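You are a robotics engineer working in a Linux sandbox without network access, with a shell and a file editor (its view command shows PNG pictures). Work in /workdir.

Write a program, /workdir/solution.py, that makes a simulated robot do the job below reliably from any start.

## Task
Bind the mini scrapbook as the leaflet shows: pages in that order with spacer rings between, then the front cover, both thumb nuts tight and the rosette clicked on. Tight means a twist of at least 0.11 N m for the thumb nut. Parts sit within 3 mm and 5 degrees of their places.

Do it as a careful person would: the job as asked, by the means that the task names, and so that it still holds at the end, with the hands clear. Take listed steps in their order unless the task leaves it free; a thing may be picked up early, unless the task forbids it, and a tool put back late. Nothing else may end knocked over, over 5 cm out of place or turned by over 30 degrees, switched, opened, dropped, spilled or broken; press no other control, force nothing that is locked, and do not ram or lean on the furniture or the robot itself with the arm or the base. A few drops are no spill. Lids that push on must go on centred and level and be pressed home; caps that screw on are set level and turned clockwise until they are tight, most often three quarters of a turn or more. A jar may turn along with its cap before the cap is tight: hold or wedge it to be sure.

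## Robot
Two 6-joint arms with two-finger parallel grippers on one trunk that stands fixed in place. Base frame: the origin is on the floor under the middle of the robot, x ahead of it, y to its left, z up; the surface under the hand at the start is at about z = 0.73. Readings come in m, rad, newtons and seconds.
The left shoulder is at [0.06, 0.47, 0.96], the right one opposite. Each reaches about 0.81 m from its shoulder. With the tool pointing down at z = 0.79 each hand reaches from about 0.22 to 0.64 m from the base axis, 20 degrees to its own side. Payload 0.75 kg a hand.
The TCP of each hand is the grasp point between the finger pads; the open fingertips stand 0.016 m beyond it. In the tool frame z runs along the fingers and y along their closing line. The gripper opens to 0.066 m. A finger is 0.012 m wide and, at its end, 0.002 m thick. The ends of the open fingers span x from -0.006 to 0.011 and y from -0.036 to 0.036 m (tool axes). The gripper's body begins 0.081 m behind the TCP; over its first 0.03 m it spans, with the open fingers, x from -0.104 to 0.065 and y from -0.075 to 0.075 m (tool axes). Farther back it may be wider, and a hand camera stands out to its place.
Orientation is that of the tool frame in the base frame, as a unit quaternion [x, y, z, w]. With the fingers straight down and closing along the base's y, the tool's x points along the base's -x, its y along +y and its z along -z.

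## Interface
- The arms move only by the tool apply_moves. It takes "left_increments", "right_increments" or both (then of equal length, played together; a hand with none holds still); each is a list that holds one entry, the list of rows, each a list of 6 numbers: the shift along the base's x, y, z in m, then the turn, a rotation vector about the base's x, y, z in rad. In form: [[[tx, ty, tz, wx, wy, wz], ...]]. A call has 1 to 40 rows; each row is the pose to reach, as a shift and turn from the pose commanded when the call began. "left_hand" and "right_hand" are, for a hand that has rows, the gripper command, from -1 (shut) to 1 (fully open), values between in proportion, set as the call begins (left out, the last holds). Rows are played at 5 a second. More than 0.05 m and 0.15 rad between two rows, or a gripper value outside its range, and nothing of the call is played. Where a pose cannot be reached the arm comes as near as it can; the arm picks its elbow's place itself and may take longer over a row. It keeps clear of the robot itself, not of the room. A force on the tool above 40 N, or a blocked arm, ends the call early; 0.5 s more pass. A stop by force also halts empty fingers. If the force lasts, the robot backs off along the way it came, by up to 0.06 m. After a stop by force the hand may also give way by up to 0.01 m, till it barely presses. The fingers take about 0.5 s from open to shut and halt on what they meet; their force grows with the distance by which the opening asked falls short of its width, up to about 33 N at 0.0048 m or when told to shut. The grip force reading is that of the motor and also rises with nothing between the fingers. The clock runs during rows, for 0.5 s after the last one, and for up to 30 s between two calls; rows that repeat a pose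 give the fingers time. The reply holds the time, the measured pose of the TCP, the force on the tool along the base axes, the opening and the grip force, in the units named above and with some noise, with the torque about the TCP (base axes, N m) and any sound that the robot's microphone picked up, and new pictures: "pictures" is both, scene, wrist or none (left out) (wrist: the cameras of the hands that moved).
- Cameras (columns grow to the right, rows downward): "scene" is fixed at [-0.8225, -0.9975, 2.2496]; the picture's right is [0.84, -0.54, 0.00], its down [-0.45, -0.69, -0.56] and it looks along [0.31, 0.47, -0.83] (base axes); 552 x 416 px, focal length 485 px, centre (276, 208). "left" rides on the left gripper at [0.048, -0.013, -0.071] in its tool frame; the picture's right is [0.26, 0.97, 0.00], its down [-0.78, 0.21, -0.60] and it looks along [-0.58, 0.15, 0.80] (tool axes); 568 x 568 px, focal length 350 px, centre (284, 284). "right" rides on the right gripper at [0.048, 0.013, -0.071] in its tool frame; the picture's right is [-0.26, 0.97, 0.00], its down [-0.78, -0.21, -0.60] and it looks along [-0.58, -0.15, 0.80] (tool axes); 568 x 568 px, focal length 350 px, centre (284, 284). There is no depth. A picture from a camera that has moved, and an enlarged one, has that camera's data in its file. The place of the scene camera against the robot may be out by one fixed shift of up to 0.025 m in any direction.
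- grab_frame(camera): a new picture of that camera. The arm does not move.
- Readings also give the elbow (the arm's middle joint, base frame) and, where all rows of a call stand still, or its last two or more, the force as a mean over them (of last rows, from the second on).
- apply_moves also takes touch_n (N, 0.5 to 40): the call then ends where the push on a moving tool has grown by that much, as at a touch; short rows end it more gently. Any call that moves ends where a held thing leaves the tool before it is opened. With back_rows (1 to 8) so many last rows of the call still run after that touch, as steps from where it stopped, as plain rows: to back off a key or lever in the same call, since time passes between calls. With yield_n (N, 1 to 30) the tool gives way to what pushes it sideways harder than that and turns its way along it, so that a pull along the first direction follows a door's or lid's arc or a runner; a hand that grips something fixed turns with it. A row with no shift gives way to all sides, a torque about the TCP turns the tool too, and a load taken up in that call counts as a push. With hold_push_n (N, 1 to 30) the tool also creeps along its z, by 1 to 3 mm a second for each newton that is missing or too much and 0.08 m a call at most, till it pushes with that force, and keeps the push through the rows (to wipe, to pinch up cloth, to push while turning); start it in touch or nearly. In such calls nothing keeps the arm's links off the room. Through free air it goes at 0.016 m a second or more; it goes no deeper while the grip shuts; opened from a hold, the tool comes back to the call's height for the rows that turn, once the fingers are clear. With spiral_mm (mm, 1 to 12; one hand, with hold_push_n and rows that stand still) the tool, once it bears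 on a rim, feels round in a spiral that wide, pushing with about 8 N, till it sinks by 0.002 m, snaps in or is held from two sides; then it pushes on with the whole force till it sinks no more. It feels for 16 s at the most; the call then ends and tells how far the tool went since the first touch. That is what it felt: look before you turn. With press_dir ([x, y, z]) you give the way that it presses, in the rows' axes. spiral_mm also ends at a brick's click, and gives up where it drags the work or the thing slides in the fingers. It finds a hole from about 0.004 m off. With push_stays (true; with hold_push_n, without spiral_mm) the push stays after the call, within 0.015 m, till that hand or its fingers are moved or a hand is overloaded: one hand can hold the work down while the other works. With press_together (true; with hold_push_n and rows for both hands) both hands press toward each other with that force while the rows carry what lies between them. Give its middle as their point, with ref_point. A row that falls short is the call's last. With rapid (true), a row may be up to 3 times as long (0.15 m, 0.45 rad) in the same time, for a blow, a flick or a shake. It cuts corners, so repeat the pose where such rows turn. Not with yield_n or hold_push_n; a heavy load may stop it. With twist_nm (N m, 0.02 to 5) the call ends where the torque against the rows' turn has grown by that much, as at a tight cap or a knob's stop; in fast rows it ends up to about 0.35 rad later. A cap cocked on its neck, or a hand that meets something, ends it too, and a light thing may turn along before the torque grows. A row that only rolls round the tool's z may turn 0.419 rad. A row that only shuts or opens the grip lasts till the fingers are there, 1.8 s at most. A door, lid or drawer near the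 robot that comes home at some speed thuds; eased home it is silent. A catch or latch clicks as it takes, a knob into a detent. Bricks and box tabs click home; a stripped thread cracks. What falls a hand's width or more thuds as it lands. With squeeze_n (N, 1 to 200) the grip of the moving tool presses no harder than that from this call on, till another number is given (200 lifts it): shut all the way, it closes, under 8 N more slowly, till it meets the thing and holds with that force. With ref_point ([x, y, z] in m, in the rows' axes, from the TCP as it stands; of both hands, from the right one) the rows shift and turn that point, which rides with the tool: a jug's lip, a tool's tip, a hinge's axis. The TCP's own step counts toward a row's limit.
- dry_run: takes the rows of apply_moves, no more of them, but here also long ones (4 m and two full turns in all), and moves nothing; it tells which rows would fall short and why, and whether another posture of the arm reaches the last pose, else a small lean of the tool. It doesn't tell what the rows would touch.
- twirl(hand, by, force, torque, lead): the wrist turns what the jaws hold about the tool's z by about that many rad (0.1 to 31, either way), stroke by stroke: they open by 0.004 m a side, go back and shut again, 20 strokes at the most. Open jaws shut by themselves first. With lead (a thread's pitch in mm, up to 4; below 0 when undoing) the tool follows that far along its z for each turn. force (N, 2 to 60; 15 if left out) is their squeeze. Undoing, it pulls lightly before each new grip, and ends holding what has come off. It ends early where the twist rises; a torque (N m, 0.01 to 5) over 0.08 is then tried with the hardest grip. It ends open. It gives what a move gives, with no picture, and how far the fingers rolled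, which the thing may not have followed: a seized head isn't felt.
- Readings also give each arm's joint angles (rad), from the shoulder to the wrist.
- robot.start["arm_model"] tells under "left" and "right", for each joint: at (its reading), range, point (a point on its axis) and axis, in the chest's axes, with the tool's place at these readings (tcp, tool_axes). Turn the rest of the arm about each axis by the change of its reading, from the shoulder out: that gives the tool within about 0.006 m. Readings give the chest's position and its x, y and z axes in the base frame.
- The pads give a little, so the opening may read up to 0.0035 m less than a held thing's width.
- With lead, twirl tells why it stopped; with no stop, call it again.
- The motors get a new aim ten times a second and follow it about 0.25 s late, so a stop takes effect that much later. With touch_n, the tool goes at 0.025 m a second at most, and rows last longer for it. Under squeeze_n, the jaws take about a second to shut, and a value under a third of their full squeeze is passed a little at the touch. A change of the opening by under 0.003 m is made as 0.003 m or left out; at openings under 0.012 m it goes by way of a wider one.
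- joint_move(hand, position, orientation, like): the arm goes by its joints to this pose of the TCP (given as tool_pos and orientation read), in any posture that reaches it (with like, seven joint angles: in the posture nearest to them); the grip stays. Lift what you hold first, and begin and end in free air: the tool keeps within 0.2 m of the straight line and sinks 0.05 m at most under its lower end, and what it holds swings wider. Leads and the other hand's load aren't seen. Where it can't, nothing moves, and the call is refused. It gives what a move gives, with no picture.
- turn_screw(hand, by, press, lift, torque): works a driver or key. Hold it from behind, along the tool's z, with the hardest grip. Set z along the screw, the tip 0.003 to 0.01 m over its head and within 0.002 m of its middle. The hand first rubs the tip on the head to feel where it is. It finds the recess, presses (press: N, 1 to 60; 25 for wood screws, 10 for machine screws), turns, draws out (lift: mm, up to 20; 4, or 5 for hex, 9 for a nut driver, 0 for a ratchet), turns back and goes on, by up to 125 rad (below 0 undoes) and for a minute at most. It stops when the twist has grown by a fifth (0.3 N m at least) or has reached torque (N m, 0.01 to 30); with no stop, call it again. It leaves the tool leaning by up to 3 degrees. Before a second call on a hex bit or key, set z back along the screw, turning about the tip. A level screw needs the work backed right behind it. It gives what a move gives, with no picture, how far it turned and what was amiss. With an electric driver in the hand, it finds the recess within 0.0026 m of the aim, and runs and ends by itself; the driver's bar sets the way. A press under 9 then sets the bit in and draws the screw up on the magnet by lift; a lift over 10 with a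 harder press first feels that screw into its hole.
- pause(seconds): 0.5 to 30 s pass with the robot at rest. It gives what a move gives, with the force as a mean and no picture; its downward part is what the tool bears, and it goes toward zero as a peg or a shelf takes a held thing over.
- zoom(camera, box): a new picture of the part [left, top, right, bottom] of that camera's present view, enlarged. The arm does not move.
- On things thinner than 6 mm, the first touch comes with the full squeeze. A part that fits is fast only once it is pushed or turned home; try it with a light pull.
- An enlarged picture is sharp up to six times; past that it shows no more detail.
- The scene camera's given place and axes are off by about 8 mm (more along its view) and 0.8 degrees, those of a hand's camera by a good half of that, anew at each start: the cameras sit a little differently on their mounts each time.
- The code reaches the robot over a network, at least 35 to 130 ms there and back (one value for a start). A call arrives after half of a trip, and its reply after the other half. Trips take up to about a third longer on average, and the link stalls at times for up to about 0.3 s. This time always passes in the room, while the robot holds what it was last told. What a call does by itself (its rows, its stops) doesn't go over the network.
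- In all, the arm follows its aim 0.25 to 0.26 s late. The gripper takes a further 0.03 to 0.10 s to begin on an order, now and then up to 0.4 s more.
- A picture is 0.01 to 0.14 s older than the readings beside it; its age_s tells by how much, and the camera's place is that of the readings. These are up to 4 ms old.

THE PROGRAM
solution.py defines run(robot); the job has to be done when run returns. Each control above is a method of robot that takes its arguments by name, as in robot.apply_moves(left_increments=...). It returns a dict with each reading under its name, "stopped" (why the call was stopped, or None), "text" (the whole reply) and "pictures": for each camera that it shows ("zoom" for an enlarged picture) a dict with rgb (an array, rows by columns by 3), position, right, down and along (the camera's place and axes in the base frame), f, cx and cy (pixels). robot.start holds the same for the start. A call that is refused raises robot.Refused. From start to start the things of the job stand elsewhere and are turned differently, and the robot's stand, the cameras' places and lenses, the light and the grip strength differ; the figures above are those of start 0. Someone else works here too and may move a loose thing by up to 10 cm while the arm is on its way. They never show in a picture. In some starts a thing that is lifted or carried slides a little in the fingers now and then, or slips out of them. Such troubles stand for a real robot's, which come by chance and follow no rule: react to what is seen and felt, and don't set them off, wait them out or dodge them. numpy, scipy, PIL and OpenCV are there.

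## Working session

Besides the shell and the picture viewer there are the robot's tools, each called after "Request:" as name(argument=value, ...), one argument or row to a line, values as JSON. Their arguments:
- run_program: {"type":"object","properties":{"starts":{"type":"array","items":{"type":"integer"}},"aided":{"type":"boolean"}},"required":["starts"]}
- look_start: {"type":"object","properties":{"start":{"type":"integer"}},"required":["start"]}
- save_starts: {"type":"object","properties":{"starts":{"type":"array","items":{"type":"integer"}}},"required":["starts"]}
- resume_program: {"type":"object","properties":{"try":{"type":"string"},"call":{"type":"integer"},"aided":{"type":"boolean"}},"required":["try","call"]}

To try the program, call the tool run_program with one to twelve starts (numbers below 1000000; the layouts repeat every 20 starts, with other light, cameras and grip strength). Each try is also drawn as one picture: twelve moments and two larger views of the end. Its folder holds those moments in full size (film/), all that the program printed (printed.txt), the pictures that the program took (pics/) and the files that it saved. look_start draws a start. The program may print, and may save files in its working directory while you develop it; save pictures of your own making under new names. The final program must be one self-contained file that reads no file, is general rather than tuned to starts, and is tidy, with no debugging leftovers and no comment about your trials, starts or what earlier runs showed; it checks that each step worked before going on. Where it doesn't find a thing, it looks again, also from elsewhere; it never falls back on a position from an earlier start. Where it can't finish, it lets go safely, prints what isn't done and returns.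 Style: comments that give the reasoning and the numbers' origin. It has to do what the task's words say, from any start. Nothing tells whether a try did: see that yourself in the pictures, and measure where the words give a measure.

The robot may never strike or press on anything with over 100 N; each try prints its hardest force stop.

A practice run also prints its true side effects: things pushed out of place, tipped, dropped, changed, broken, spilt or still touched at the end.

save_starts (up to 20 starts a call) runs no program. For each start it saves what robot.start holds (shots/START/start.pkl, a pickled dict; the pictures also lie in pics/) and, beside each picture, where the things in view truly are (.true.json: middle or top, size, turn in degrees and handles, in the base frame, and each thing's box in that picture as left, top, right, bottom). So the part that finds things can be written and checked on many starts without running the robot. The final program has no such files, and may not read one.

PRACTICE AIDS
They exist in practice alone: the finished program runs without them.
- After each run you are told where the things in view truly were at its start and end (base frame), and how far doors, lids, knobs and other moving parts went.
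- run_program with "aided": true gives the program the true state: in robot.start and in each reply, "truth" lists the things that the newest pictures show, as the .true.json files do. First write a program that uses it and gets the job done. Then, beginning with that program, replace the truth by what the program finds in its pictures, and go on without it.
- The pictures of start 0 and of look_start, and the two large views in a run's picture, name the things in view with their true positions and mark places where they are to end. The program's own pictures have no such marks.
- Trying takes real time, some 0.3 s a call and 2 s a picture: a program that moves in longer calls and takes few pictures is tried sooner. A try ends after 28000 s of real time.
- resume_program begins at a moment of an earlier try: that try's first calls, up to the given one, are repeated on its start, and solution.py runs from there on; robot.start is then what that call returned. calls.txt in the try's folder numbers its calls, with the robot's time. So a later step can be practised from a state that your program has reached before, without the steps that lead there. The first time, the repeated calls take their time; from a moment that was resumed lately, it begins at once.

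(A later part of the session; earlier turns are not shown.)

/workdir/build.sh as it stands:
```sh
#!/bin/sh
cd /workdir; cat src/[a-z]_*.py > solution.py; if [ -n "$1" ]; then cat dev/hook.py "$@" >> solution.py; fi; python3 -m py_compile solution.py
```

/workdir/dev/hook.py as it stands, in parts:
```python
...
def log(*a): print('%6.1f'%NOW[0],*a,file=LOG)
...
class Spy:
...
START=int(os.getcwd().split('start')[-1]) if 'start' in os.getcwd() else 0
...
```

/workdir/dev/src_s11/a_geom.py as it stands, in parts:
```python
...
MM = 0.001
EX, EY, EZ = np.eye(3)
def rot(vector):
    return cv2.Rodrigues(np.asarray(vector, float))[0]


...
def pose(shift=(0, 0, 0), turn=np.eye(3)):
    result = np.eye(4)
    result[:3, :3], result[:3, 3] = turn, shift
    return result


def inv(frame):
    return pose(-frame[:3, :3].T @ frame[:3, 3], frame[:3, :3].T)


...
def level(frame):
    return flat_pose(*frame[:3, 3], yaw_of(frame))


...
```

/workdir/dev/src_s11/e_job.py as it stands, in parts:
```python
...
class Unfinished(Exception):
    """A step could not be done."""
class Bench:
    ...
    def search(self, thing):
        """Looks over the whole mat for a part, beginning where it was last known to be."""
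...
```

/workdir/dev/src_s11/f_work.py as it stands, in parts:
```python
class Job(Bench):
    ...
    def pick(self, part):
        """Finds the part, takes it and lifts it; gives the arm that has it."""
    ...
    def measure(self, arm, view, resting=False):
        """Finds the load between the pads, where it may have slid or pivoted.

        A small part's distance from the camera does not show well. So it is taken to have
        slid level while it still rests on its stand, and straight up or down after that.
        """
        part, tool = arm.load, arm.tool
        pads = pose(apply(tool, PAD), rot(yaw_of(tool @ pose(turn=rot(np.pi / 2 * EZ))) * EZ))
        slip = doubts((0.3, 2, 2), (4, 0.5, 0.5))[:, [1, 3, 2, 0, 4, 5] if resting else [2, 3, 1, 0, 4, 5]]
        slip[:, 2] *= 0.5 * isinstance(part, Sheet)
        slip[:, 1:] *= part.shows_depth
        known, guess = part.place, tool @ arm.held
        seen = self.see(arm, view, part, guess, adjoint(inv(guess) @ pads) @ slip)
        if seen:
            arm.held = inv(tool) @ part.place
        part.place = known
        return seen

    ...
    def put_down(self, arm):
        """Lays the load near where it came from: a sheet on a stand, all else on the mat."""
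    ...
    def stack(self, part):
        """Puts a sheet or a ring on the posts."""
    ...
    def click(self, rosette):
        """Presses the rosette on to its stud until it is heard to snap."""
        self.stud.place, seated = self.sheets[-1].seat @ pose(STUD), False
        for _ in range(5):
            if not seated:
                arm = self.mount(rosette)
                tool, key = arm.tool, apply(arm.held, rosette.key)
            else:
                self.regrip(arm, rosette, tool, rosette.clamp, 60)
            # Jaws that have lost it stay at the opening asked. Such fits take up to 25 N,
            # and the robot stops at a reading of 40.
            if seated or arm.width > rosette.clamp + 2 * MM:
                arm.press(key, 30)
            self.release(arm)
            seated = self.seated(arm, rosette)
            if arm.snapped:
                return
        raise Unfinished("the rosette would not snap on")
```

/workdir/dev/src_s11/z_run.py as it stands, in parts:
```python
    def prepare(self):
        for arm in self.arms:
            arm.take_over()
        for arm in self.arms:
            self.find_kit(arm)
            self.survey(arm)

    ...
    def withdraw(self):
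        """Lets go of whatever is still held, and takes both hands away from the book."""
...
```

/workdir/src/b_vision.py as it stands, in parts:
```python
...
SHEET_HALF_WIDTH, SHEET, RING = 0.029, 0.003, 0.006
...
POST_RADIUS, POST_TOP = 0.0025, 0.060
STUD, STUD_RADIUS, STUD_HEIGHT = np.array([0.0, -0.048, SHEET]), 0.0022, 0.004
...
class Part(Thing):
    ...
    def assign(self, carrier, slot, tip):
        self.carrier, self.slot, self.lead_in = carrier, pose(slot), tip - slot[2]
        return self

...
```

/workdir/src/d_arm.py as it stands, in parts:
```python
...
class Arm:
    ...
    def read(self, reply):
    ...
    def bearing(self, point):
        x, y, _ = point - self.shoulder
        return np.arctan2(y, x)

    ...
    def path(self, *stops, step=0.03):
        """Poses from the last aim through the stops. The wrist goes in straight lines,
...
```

```bash
cd /workdir && cat > dev/ros.py <<'E'
import sys,re,numpy as np
np.set_printoptions(precision=1,suppress=True)
vec=lambda s:np.array([float(x) for x in s.replace(',',' ').split()])
for f in sys.argv[1:]:
    L=open(f).read().split('> click')
    if len(L)<2: continue
    T=L[1].split('< thread')[0]; head,T=T.split('> thread',1); rest=L[1].split('< thread')[1]
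    z=re.findall(r'see rosette (\S+) \[(.*?)\]',T); st=re.findall(r'see stud (\S+) \[(.*?)\]',T)
    d=[(vec(a),vec(b)) for a,b in re.findall(r'desc \[(.*?)\].*\[\(\[(.*?)\]',T.split('sink')[0])]
    if not d: continue
    fin=re.findall(r'rosette\((\d+),(-?\d+),(\d+)',rest); pr=re.findall(r'\(\[(\d+), (-?\d+), 80[89]\]',rest)
    cov=re.findall(r'\(\[(\d+), (-?\d+), 799\]',rest)
    fin=vec(' '.join(pr[0]))if pr else vec(' '.join(fin[0][:2])) if fin and fin[0][2] in('808','809') else vec(' '.join(cov[0]))-(0,48) if cov else None
    if fin is None: continue
    e=np.mean([b-a for a,b in d[-4:]],0)-np.r_[fin,812]; side=re.search(r'(\w) desc',T).group(1)
    yaw=re.findall(r'rosette\(\d+,-?\d+,\d+\|(-?\d+)',T)
    print(f[5:17],side,'hover',z[0][0],'dz %5.1f'%vec(z[0][1])[2],'stud',st[0][0],'err',e,'yaw',yaw[:1],'w',re.findall(r'width 0.0 -> (\S+)',head)[-1:],re.findall(r'width 22.0 -> (\S+)',T)[:1])
E
python3 dev/ros.py runs/043_*/log.txt runs/049_*/log.txt
```

```text
043_start280 r hover 0.72 dz   0.3 stud 0.96 err [-0.6 -0.1 -0.4] yaw ['87'] w ['23.2'] ['26.8']
043_start281 r hover 0.94 dz  -0.0 stud 1.00 err [0.  0.5 0.5] yaw ['-130'] w ['24.4'] ['27.2']
043_start282 r hover 1.00 dz   0.4 stud 0.93 err [ 0.4  0.3 -0.5] yaw ['42'] w ['23.3'] ['26.7']
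043_start283 r hover 1.00 dz  -0.1 stud 0.93 err [-0.8  0.1  0.4] yaw ['58'] w ['22.6'] ['27.1']
043_start284 r hover 0.94 dz   1.2 stud 0.89 err [ 1.1 -0.3 -1.4] yaw ['65'] w ['22.5'] ['26.5']
043_start286 r hover 0.90 dz  -0.1 stud 0.89 err [-0.5  0.2  0.1] yaw ['87'] w ['23.0'] ['26.5']
043_start287 r hover 0.88 dz   0.2 stud 0.96 err [-0.1 -0.5 -0.3] yaw ['86'] w ['22.5'] ['27.2']
043_start289 r hover 0.56 dz   0.2 stud 0.89 err [-0.2 -0.  -0.5] yaw ['-35'] w ['21.6'] ['26.6']
043_start295 r hover 0.42 dz  -0.6 stud 0.93 err [0.2 0.5 0.4] yaw ['-155'] w ['23.0'] ['26.9']
043_start296 r hover 1.00 dz  -0.7 stud 0.96 err [ 0.1 -0.1  0.7] yaw ['42'] w ['23.4'] ['27.1']
043_start298 r hover 0.58 dz  -0.2 stud 0.93 err [ 0.2  0.4 -0.3] yaw ['106'] w ['23.7'] ['27.0']
049_start290 r hover 0.91 dz  -0.2 stud 0.93 err [ 0.6 -0.2  0.1] yaw ['88'] w ['22.6'] ['26.5']
049_start311 r hover 0.80 dz  -0.1 stud 0.89 err [ 0.1 -0.2  0.3] yaw ['86'] w ['24.2'] ['26.9']
049_start324 r hover 0.83 dz  -0.2 stud 0.93 err [-0.1  0.2  0.3] yaw ['86'] w ['23.1'] ['27.1']
049_start356 r hover 0.83 dz   0.2 stud 0.93 err [-0.5 -0.2 -0.3] yaw ['43'] w ['23.9'] ['27.2']
049_start359 r hover 0.83 dz   0.5 stud 0.89 err [ 0.3 -0.4 -0.5] yaw ['86'] w ['24.2'] ['27.0']
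049_start360 r hover 0.79 dz  -0.1 stud 0.93 err [-0.3 -0.2  0.1] yaw ['87'] w ['23.2'] ['26.9']
049_start362 r hover 1.00 dz   0.3 stud 0.96 err [-0.1  0.  -0. ] yaw ['42'] w ['23.3'] ['26.6']
049_start365 r hover 0.96 dz  -1.9 stud 0.96 err [4.3 5.9 2. ] yaw ['1'] w ['23.2'] ['26.6']
049_start382 r hover 1.00 dz   1.0 stud 0.86 err [ 0.4  0.6 -1. ] yaw ['42'] w ['23.5'] ['26.7']
049_start386 r hover 0.70 dz   2.1 stud 0.89 err [ 0.   0.4 -2.1] yaw ['88'] w ['22.4'] ['26.6']
049_start393 r hover 0.83 dz  -0.1 stud 0.82 err [-0.1  0.3 -0.5] yaw ['86'] w ['24.4'] ['27.0']
```

```bash
cd /workdir && awk '/> click/{p=1} p' runs/049_start365/log.txt | awk '$1>1073' | grep -E "TRUTH|< |put_down|regrip" | sed -E 's/(page|cover|nut|ring|board)\([^)]*\) ?//g' | cut -c1-90 | paste - - - | head -16; cat dev/x17.py
```

```text
1073.8 TRUTH rosette(420,-78,840|8|22)	1088.6 TRUTH rosette(423,-75,811|8|23)	1088.6 < thread True
1106.2 TRUTH rosette(421,-87,810|-3|63)	1108.2 < seated True	1108.2 > regrip right rosette   
1136.2 TRUTH rosette(417,-112,761|-8|142)	1140.4 < seated None	1163.4 < take True
1165.6 TRUTH rosette(422,-79,846|-25|143)	1177.7 < thread True	1193.9 TRUTH rosette(421,-78,810|-24|164)
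1196.0 < seated False	1209.8 < take True	1211.2 TRUTH rosette(424,-73,845|-21|165)
1226.1 < thread True	1242.0 TRUTH rosette(422,-77,810|-22|161)	1242.0 < seated False
def ros(A):
    T=truth(A.reply); r=[t for t in T if t[0]=='rosette']
    if not r or A.held is None: return None
    return np.array(r[0][1])-BOARD-apply(A.tool@A.held,.0085*EZ)*1e3, r[0][3]
def run(robot):
    robot=Spy(robot,2400); job=Job(robot)
    try:
        job.prepare()
        cover=job.sheets[-1]; job.stack(cover.assign(job.back,SHEET*EZ,POST_TOP))
        R=job.rosette; job.stud.place=cover.seat@pose(STUD); R.assign(job.stud,0*EZ,STUD_HEIGHT)
        sw=Arm.set_width
        def sw2(A,w,**k):
            if w==R.clamp: log('PRECLAMP w %.1f g %.1f'%(A.width*1e3,A.reply[A.side+'_grasp_force']),ros(A))
            sw(A,w,**k)
            if w==R.clamp: log('CLAMPED  w %.1f g %.1f'%(A.width*1e3,A.reply[A.side+'_grasp_force']),ros(A))
        Arm.set_width=sw2
        for i in range(4):
            A=job.pick(R); log('PICKED w %.1f'%(A.width*1e3),ros(A))
            ok=job.thread(A); log('THREADED',ok,A.snapped,ros(A))
            if A.snapped: job.release(A); break
            A.move(raised(A.tool,0.03),step=0.01)
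            if A.holding: job.put_down(A)
            else: job.release(A)
        else: job.click(R); print('clicked')
    except Exception: log(traceback.format_exc()); print(traceback.format_exc()[-200:])
    job.withdraw()
```

```bash
cd /workdir && python3 - <<'E'
import sys; sys.path.insert(0,'dev'); from ed import *
sub(F,'''        A small part's distance from the camera does not show well. So it is taken to have
        slid level while it still rests on its stand, and straight up or down after that.
        """
        part, tool = arm.load, arm.tool
''','''        A small part's distance from the camera does not show well. So it is taken to have
        slid level while it still rests on its stand, and straight up or down after that.
        The ragged rosette rolls between the closing pads, so its shift counts as level.
        """
        part, tool = arm.load, arm.tool
        resting = resting or part is self.rosette
''')
sub(F,'''            if arm.snapped:
                return
        raise Unfinished("the rosette would not snap on")''','''            if arm.snapped:
                return
            if not seated:
                # It may have come to lean on the stud; on the mat it rights itself.
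                self.put_down(self.pick(rosette))
        raise Unfinished("the rosette would not snap on")''')
E
cat > dev/x19.py <<'E'
def run(robot):
    robot=Spy(robot,2400); job=Job(robot)
    try:
        job.prepare()
        cover=job.sheets[-1]; job.stack(cover.assign(job.back,SHEET*EZ,POST_TOP))
        R=job.rosette; R.assign(job.stud,0*EZ,STUD_HEIGHT)
        me=Job.measure; mo=Job.put_down; state={'on':True,'true':None}
        err=MM*np.array([(2.2,0,0),(2.2,0,-2.3),(-2.0,0,-2.3),(0,1.8,0),(0,-2,-2.3),(-2,0,0)][START%6])
        def measure(self,arm,view,resting=False):
            if arm.load is not R or not state['on']: return me(self,arm,view,resting)
            if state['true'] is not None: arm.held=state['true']
            r=me(self,arm,view,resting); state['true']=arm.held
            arm.held=inv(arm.tool)@pose(rot(arm.bearing(arm.tool[:3,3])*EZ)@err)@arm.tool@arm.held; log('INJECT',err*1e3); return r
        rl=Job.release
        def release(self,arm):
            if arm.load is R: state['on']=False
            rl(self,arm)
        Job.measure=measure; Job.release=release
        job.click(R); print('clicked',err*1e3)
    except Exception: log(traceback.format_exc()); print(traceback.format_exc()[-200:])
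    job.withdraw()
E
./build.sh dev/x19.py
```

```text
(no output)
```

Request:
run_program(
  starts=[402,403,404,405,406,407],
  aided=true,
)

```text
start 402: the program ran to its end; ended at 140 s after 117 calls; force stops 0; side effects: none; picture: runs/050_start402/film.png
truly, at the start (base frame, m): photo page middle [0.383, -0.22, 0.759], turned -90.0 degrees; spacer ring middle [0.283, -0.34, 0.757], turned -90.0 degrees; photo page middle [0.483, 0.17, 0.759], turned -90.0 degrees; spacer ring middle [0.333, -0.34, 0.757], turned -90.0 degrees; photo page middle [0.283, -0.22, 0.759], turned -90.0 degrees; spacer ring middle [0.383, 0.3, 0.757], turned -90.0 degrees; spacer ring middle [0.383, -0.34, 0.757], turned -90.0 degrees; photo page middle [0.283, 0.17, 0.759], turned -90.0 degrees; spacer ring middle [0.433, 0.3, 0.757], turned -90.0 degrees; spacer ring middle [0.433, -0.34, 0.757], turned -90.0 degrees; photo page middle [0.483, -0.22, 0.759], turned -90.0 degrees; spacer ring middle [0.483, -0.34, 0.757], turned -90.0 degrees; front cover middle [0.383, 0.17, 0.758], turned -90.0 degrees; thumb nut middle [0.308, 0.045, 0.753], turned 90.0 degrees; snap rosette middle [0.31, -0.093, 0.757], turned 46.0 degrees; back cover middle [0.428, -0.025, 0.778], turned -90.0 degrees
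truly, at the end (base frame, m): photo page middle [0.383, -0.22, 0.759], turned -90.0 degrees; spacer ring middle [0.283, -0.34, 0.757], turned -90.0 degrees; photo page middle [0.483, 0.17, 0.759], turned -90.0 degrees; spacer ring middle [0.333, -0.34, 0.757], turned -90.0 degrees; photo page middle [0.283, -0.22, 0.759], turned -90.0 degrees; spacer ring middle [0.383, -0.34, 0.757], turned -90.0 degrees; photo page middle [0.283, 0.17, 0.759], turned -90.0 degrees; spacer ring middle [0.433, -0.34, 0.757], turned -90.0 degrees; photo page middle [0.483, -0.22, 0.759], turned -90.0 degrees; spacer ring middle [0.483, -0.34, 0.757], turned -90.0 degrees; front cover middle [0.428, -0.025, 0.754], turned -91.0 degrees; snap rosette middle [0.427, -0.073, 0.763], turned 42.0 degrees; pink baby t-shirt middle [0.61, -0.566, 0.752], its own corners (two of the hem, then the upper outer ends) [[0.657, -0.593, 0.732], [0.597, -0.623, 0.732], [0.562, -0.595, 0.731], [0.688, -0.499, 0.731]], the middle of its top edge [0.581, -0.573, 0.76], 28% lying open; binding board middle [0.383, -0.02, 0.744], turned -90.0 degrees; back cover middle [0.428, -0.025, 0.778], turned -90.0 degrees
clicked [2.2 0.  0. ]

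start 403: the program ran to its end; ended at 318 s after 251 calls; force stops 0; side effects: none; picture: runs/050_start403/film.png
truly, at the start (base frame, m): photo page middle [0.383, -0.219, 0.759], turned -90.0 degrees; spacer ring middle [0.283, 0.3, 0.757], turned -90.0 degrees; spacer ring middle [0.283, -0.34, 0.757], turned -90.0 degrees; photo page middle [0.483, 0.171, 0.759], turned -90.0 degrees; spacer ring middle [0.333, 0.3, 0.757], turned -90.0 degrees; spacer ring middle [0.333, -0.34, 0.757], turned -90.0 degrees; photo page middle [0.283, -0.219, 0.759], turned -90.0 degrees; spacer ring middle [0.383, 0.3, 0.757], turned -90.0 degrees; spacer ring middle [0.383, -0.34, 0.757], turned -90.0 degrees; photo page middle [0.283, 0.171, 0.759], turned -90.0 degrees; spacer ring middle [0.433, 0.3, 0.757], turned -90.0 degrees; spacer ring middle [0.433, -0.34, 0.757], turned -90.0 degrees; photo page middle [0.483, -0.219, 0.759], turned -90.0 degrees; spacer ring middle [0.483, -0.34, 0.757], turned -90.0 degrees; front cover middle [0.383, 0.17, 0.758], turned -90.0 degrees; thumb nut middle [0.308, 0.045, 0.753], turned 90.0 degrees
truly, at the end (base frame, m): photo page middle [0.383, -0.219, 0.759], turned -90.0 degrees; spacer ring middle [0.283, -0.34, 0.757], turned -90.0 degrees; photo page middle [0.483, 0.171, 0.759], turned -90.0 degrees; spacer ring middle [0.333, -0.34, 0.757], turned -90.0 degrees; photo page middle [0.283, -0.219, 0.759], turned -90.0 degrees; spacer ring middle [0.383, -0.34, 0.757], turned -90.0 degrees; photo page middle [0.283, 0.171, 0.759], turned -90.0 degrees; spacer ring middle [0.433, -0.34, 0.757], turned -90.0 degrees; photo page middle [0.483, -0.219, 0.759], turned -90.0 degrees; spacer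 ring middle [0.483, -0.34, 0.757], turned -90.0 degrees; front cover middle [0.428, -0.025, 0.754], turned -89.0 degrees; snap rosette middle [0.423, -0.082, 0.765], turned 51.0 degrees; pink baby t-shirt middle [0.61, -0.566, 0.752], its own corners (two of the hem, then the upper outer ends) [[0.657, -0.593, 0.732], [0.597, -0.623, 0.732], [0.562, -0.595, 0.731], [0.689, -0.499, 0.731]], the middle of its top edge [0.581, -0.573, 0.76], 28% lying open; binding board middle [0.383, -0.02, 0.744], turned -90.0 degrees; back cover middle [0.428, -0.025, 0.778], turned -90.0 degrees
                             ~^^^^^^^^^^^^^
  File "solution.py", line 1428, in pick
    raise Unfinished(f"the {part.name} could not be picked up")
sol.Unfinished: the rosette could not be picked up

start 404: the program ran to its end; ended at 146 s after 128 calls; force stops 0; side effects: none; picture: runs/050_start404/film.png
truly, at the start (base frame, m): photo page middle [0.383, -0.27, 0.759], turned -90.0 degrees; spacer ring middle [0.283, 0.25, 0.757], turned -90.0 degrees; spacer ring middle [0.283, -0.39, 0.757], turned -90.0 degrees; photo page middle [0.483, 0.12, 0.759], turned -90.0 degrees; spacer ring middle [0.333, 0.25, 0.757], turned -90.0 degrees; spacer ring middle [0.333, -0.39, 0.757], turned -90.0 degrees; photo page middle [0.283, -0.27, 0.759], turned -90.0 degrees; spacer ring middle [0.383, 0.25, 0.757], turned -90.0 degrees; spacer ring middle [0.383, -0.39, 0.757], turned -90.0 degrees; photo page middle [0.283, 0.12, 0.759], turned -90.0 degrees; spacer ring middle [0.433, -0.39, 0.757], turned -90.0 degrees; photo page middle [0.483, -0.27, 0.759], turned -90.0 degrees; spacer ring middle [0.483, 0.25, 0.757], turned -90.0 degrees; spacer ring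 middle [0.483, -0.39, 0.757], turned -90.0 degrees; front cover middle [0.383, 0.12, 0.758], turned -90.0 degrees; thumb nut middle [0.308, -0.005, 0.753], turned 90.0 degrees
truly, at the end (base frame, m): photo page middle [0.383, -0.27, 0.759], turned -90.0 degrees; spacer ring middle [0.283, -0.39, 0.757], turned -90.0 degrees; photo page middle [0.483, 0.12, 0.759], turned -90.0 degrees; spacer ring middle [0.333, -0.39, 0.757], turned -90.0 degrees; photo page middle [0.283, -0.27, 0.759], turned -90.0 degrees; spacer ring middle [0.383, -0.39, 0.757], turned -90.0 degrees; photo page middle [0.283, 0.12, 0.759], turned -90.0 degrees; spacer ring middle [0.433, -0.39, 0.757], turned -90.0 degrees; photo page middle [0.483, -0.27, 0.759], turned -90.0 degrees; spacer ring middle [0.483, -0.39, 0.757], turned -90.0 degrees; front cover middle [0.428, -0.075, 0.754], turned -90.0 degrees; snap rosette middle [0.427, -0.123, 0.763], turned 86.0 degrees; binding board middle [0.383, -0.07, 0.744], turned -90.0 degrees; back cover middle [0.428, -0.075, 0.778], turned -90.0 degrees; mini scrapbook leaflet middle [0.699, -0.16, 0.863], turned -97.0 degrees; pink baby t-shirt middle [0.61, -0.616, 0.752], its own corners (two of the hem, then the upper outer ends) [[0.657, -0.643, 0.732], [0.597, -0.673, 0.732], [0.562, -0.645, 0.731], [0.688, -0.549, 0.731]], the middle of its top edge [0.581, -0.623, 0.76], 28% lying open
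clicked [-2.   0.  -2.3]

start 405: the program ran to its end; ended at 194 s after 181 calls; force stops 0; side effects: none; picture: runs/050_start405/film.png
truly, at the start (base frame, m): photo page middle [0.383, -0.219, 0.759], turned -90.0 degrees; spacer ring middle [0.283, -0.34, 0.757], turned -90.0 degrees; photo page middle [0.483, 0.171, 0.759], turned -90.0 degrees; spacer ring middle [0.333, 0.3, 0.757], turned -90.0 degrees; spacer ring middle [0.333, -0.34, 0.757], turned -90.0 degrees; photo page middle [0.283, -0.219, 0.759], turned -90.0 degrees; spacer ring middle [0.383, 0.3, 0.757], turned -90.0 degrees; spacer ring middle [0.383, -0.34, 0.757], turned -90.0 degrees; photo page middle [0.283, 0.171, 0.759], turned -90.0 degrees; spacer ring middle [0.433, 0.3, 0.757], turned -90.0 degrees; spacer ring middle [0.433, -0.34, 0.757], turned -90.0 degrees; photo page middle [0.483, -0.219, 0.759], turned -90.0 degrees; spacer ring middle [0.483, -0.34, 0.757], turned -90.0 degrees; front cover middle [0.383, 0.17, 0.758], turned -90.0 degrees; thumb nut middle [0.308, 0.045, 0.753], turned 90.0 degrees; back cover middle [0.428, -0.025, 0.778], turned -90.0 degrees
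truly, at the end (base frame, m): photo page middle [0.383, -0.219, 0.759], turned -90.0 degrees; spacer ring middle [0.283, -0.34, 0.757], turned -90.0 degrees; photo page middle [0.483, 0.171, 0.759], turned -90.0 degrees; spacer ring middle [0.333, -0.34, 0.757], turned -90.0 degrees; photo page middle [0.283, -0.219, 0.759], turned -90.0 degrees; spacer ring middle [0.383, -0.34, 0.757], turned -90.0 degrees; photo page middle [0.283, 0.171, 0.759], turned -90.0 degrees; spacer ring middle [0.433, -0.34, 0.757], turned -90.0 degrees; photo page middle [0.483, -0.219, 0.759], turned -90.0 degrees; spacer ring middle [0.483, -0.34, 0.757], turned -90.0 degrees; front cover middle [0.428, -0.025, 0.754], turned -90.0 degrees; snap rosette middle [0.428, -0.073, 0.763], turned -4.0 degrees; pink baby t-shirt middle [0.61, -0.566, 0.752], its own corners (two of the hem, then the upper outer ends) [[0.657, -0.593, 0.732], [0.597, -0.623, 0.732], [0.562, -0.595, 0.731], [0.689, -0.499, 0.731]], the middle of its top edge [0.581, -0.573, 0.76], 28% lying open; binding board middle [0.383, -0.02, 0.744], turned -90.0 degrees; back cover middle [0.428, -0.025, 0.778], turned -90.0 degrees
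clicked [0.  1.8 0. ]

start 406: the program ran to its end; ended at 32 s after 24 calls; force stops 0; side effects: none; picture: runs/050_start406/film.png
truly, at the start (base frame, m): photo page middle [0.483, -0.27, 0.759], turned -90.0 degrees; spacer ring middle [0.383, 0.25, 0.757], turned -90.0 degrees; spacer ring middle [0.383, -0.39, 0.757], turned -90.0 degrees; photo page middle [0.583, 0.12, 0.759], turned -90.0 degrees; spacer ring middle [0.433, -0.39, 0.757], turned -90.0 degrees; photo page middle [0.383, -0.27, 0.759], turned -90.0 degrees; spacer ring middle [0.483, 0.25, 0.757], turned -90.0 degrees; spacer ring middle [0.483, -0.39, 0.757], turned -90.0 degrees; photo page middle [0.383, 0.12, 0.759], turned -90.0 degrees; spacer ring middle [0.533, 0.25, 0.757], turned -90.0 degrees; spacer ring middle [0.533, -0.39, 0.757], turned -90.0 degrees; photo page middle [0.583, -0.27, 0.759], turned -90.0 degrees; spacer ring middle [0.583, 0.25, 0.757], turned -90.0 degrees; spacer ring middle [0.583, -0.39, 0.757], turned -90.0 degrees; front cover middle [0.483, 0.12, 0.758], turned -90.0 degrees; thumb nut middle [0.391, 0.008, 0.753], turned 1.0 degrees
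truly, at the end (base frame, m): photo page middle [0.483, -0.27, 0.759], turned -90.0 degrees; spacer ring middle [0.383, 0.25, 0.757], turned -90.0 degrees; spacer ring middle [0.383, -0.39, 0.757], turned -90.0 degrees; photo page middle [0.583, 0.12, 0.759], turned -90.0 degrees; spacer ring middle [0.433, -0.39, 0.757], turned -90.0 degrees; photo page middle [0.383, -0.27, 0.759], turned -90.0 degrees; spacer ring middle [0.483, 0.25, 0.757], turned -90.0 degrees; spacer ring middle [0.483, -0.39, 0.757], turned -90.0 degrees; photo page middle [0.383, 0.12, 0.759], turned -90.0 degrees; spacer ring middle [0.533, 0.25, 0.757], turned -90.0 degrees; spacer ring middle [0.533, -0.39, 0.757], turned -90.0 degrees; photo page middle [0.583, -0.27, 0.759], turned -90.0 degrees; spacer ring middle [0.583, 0.25, 0.757], turned -90.0 degrees; spacer ring middle [0.583, -0.39, 0.757], turned -90.0 degrees; front cover middle [0.483, 0.12, 0.758], turned -90.0 degrees; thumb nut middle [0.391, 0.008, 0.753], turned 1.0 degrees
~~~~~^^^^^
  File "solution.py", line 1310, in survey
    raise Unfinished(f"the {arm.side} hand's camera does not make out the mat")
sol.Unfinished: the right hand's camera does not make out the mat

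start 407: the program ran to its end; ended at 147 s after 130 calls; force stops 0; side effects: none; picture: runs/050_start407/film.png
truly, at the start (base frame, m): photo page middle [0.383, -0.219, 0.759], turned -90.0 degrees; spacer ring middle [0.283, 0.3, 0.757], turned -90.0 degrees; spacer ring middle [0.283, -0.34, 0.757], turned -90.0 degrees; photo page middle [0.483, 0.171, 0.759], turned -90.0 degrees; spacer ring middle [0.333, 0.3, 0.757], turned -90.0 degrees; spacer ring middle [0.333, -0.34, 0.757], turned -90.0 degrees; photo page middle [0.283, -0.219, 0.759], turned -90.0 degrees; spacer ring middle [0.383, 0.3, 0.757], turned -90.0 degrees; spacer ring middle [0.383, -0.34, 0.757], turned -90.0 degrees; photo page middle [0.283, 0.171, 0.759], turned -90.0 degrees; spacer ring middle [0.433, 0.3, 0.757], turned -90.0 degrees; spacer ring middle [0.433, -0.34, 0.757], turned -90.0 degrees; photo page middle [0.483, -0.219, 0.759], turned -90.0 degrees; spacer ring middle [0.483, -0.34, 0.757], turned -90.0 degrees; front cover middle [0.383, 0.17, 0.758], turned -90.0 degrees; thumb nut middle [0.308, 0.045, 0.753], turned 90.0 degrees
truly, at the end (base frame, m): photo page middle [0.383, -0.219, 0.759], turned -90.0 degrees; spacer ring middle [0.283, -0.34, 0.757], turned -90.0 degrees; photo page middle [0.483, 0.171, 0.759], turned -90.0 degrees; spacer ring middle [0.333, -0.34, 0.757], turned -90.0 degrees; photo page middle [0.283, -0.219, 0.759], turned -90.0 degrees; spacer ring middle [0.383, -0.34, 0.757], turned -90.0 degrees; photo page middle [0.283, 0.171, 0.759], turned -90.0 degrees; spacer ring middle [0.433, -0.34, 0.757], turned -90.0 degrees; photo page middle [0.483, -0.219, 0.759], turned -90.0 degrees; spacer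 ring middle [0.483, -0.34, 0.757], turned -90.0 degrees; front cover middle [0.428, -0.025, 0.754], turned -90.0 degrees; snap rosette middle [0.428, -0.073, 0.763], turned 86.0 degrees; binding board middle [0.383, -0.02, 0.744], turned -90.0 degrees; back cover middle [0.428, -0.024, 0.778], turned -90.0 degrees; pink baby t-shirt middle [0.61, -0.566, 0.752], its own corners (two of the hem, then the upper outer ends) [[0.657, -0.593, 0.732], [0.597, -0.623, 0.732], [0.562, -0.595, 0.731], [0.689, -0.499, 0.731]], the middle of its top edge [0.581, -0.573, 0.76], 28% lying open
clicked [-2.  0.  0.]
```

```bash
cd /workdir && ls runs | tail -20 && wc -l src/*.py && cat runs/050_start406/log.txt | head -60; cat runs/050_start406/printed.txt
```

```text
036: FULL aided run 12/12 bound (starts 100,101,102,106,107,109,110,113,115,116,118,119), 65 min. Page centres up to ~3 mm off the jig (101,119,106) -> consider squaring.
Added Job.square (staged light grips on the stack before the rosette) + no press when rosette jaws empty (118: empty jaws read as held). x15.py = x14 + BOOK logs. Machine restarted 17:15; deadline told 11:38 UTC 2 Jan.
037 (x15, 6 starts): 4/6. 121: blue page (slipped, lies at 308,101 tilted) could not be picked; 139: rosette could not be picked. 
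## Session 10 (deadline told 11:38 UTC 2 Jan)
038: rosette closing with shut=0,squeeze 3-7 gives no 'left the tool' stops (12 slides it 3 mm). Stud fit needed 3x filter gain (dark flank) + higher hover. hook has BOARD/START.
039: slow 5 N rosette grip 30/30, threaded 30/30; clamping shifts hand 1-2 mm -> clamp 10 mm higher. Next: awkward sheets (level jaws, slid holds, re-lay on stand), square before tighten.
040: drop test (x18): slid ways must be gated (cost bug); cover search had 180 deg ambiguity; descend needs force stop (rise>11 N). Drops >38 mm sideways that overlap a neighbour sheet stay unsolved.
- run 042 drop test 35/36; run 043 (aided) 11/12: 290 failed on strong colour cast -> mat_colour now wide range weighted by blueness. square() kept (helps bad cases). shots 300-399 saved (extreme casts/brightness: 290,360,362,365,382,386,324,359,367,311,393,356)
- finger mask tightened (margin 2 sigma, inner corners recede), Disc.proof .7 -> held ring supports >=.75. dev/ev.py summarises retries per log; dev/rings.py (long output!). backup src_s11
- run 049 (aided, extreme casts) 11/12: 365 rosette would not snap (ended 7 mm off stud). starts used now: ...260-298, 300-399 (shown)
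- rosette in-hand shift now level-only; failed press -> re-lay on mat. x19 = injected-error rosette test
043_start296
043_start298
049_start290
049_start311
049_start324
049_start356
049_start359
049_start360
049_start362
049_start365
049_start367
049_start382
049_start386
049_start393
050_start402
050_start403
050_start404
050_start405
050_start406
050_start407
   79 src/a_geom.py
  497 src/b_vision.py
  107 src/c_find.py
  510 src/d_arm.py
  175 src/e_job.py
  433 src/f_work.py
   62 src/z_run.py
 1863 total
   0.0 PIC 0
   0.0 PIC 1
   5.3 TRUTH page(483,-270,759|-90|0) ring(383,250,757|-90|0) page(583,120,759|-90|0) ring(433,-390,757|-90|0) page(383,-270,759|-90|0) ring(483,250,757|-90|0) ring(483,-390,757|-90|0) page(383,120,759|-90|0) ring(533,250,757|-90|0) ring(533,-390,757|-90|0) page(583,-270,759|-90|0) ring(583,250,757|-90|0) ring(583,-390,757|-90|0) cover(483,120,758|-90|0) nut(391,8,753|1|0) nut(408,-65,753|90|0)
   5.3 PIC 2
   5.3 look sup 0.78 n 358 shift [ -1.  -12.1  -0.5]
   8.6 TRUTH rosette(408,-132,757|90|0) board(483,-70,744|-90|0) cover(528,-75,778|-90|0) leaflet(808,15,863|-100|0)
   8.6 PIC 3
  11.4 TRUTH ring(383,-390,757|-90|0)
  11.4 PIC 4
  13.9 PIC 5
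  16.7 PIC 6
  19.3 PIC 7
  21.7 PIC 8
  24.6 PIC 9
  27.8 PIC 10
  27.8 Traceback (most recent call last):
  File "solution.py", line 1950, in run
    job.prepare()
    ~~~~~~~~~~~^^
  File "solution.py", line 1807, in prepare
    self.survey(arm)
    ~~~~~~~~~~~^^^^^
  File "solution.py", line 1310, in survey
    raise Unfinished(f"the {arm.side} hand's camera does not make out the mat")
sol.Unfinished: the right hand's camera does not make out the mat

  29.0   width 66.0 -> 66.0 force 0.0
~~~~~^^^^^
  File "solution.py", line 1310, in survey
    raise Unfinished(f"the {arm.side} hand's camera does not make out the mat")
sol.Unfinished: the right hand's camera does not make out the mat
```

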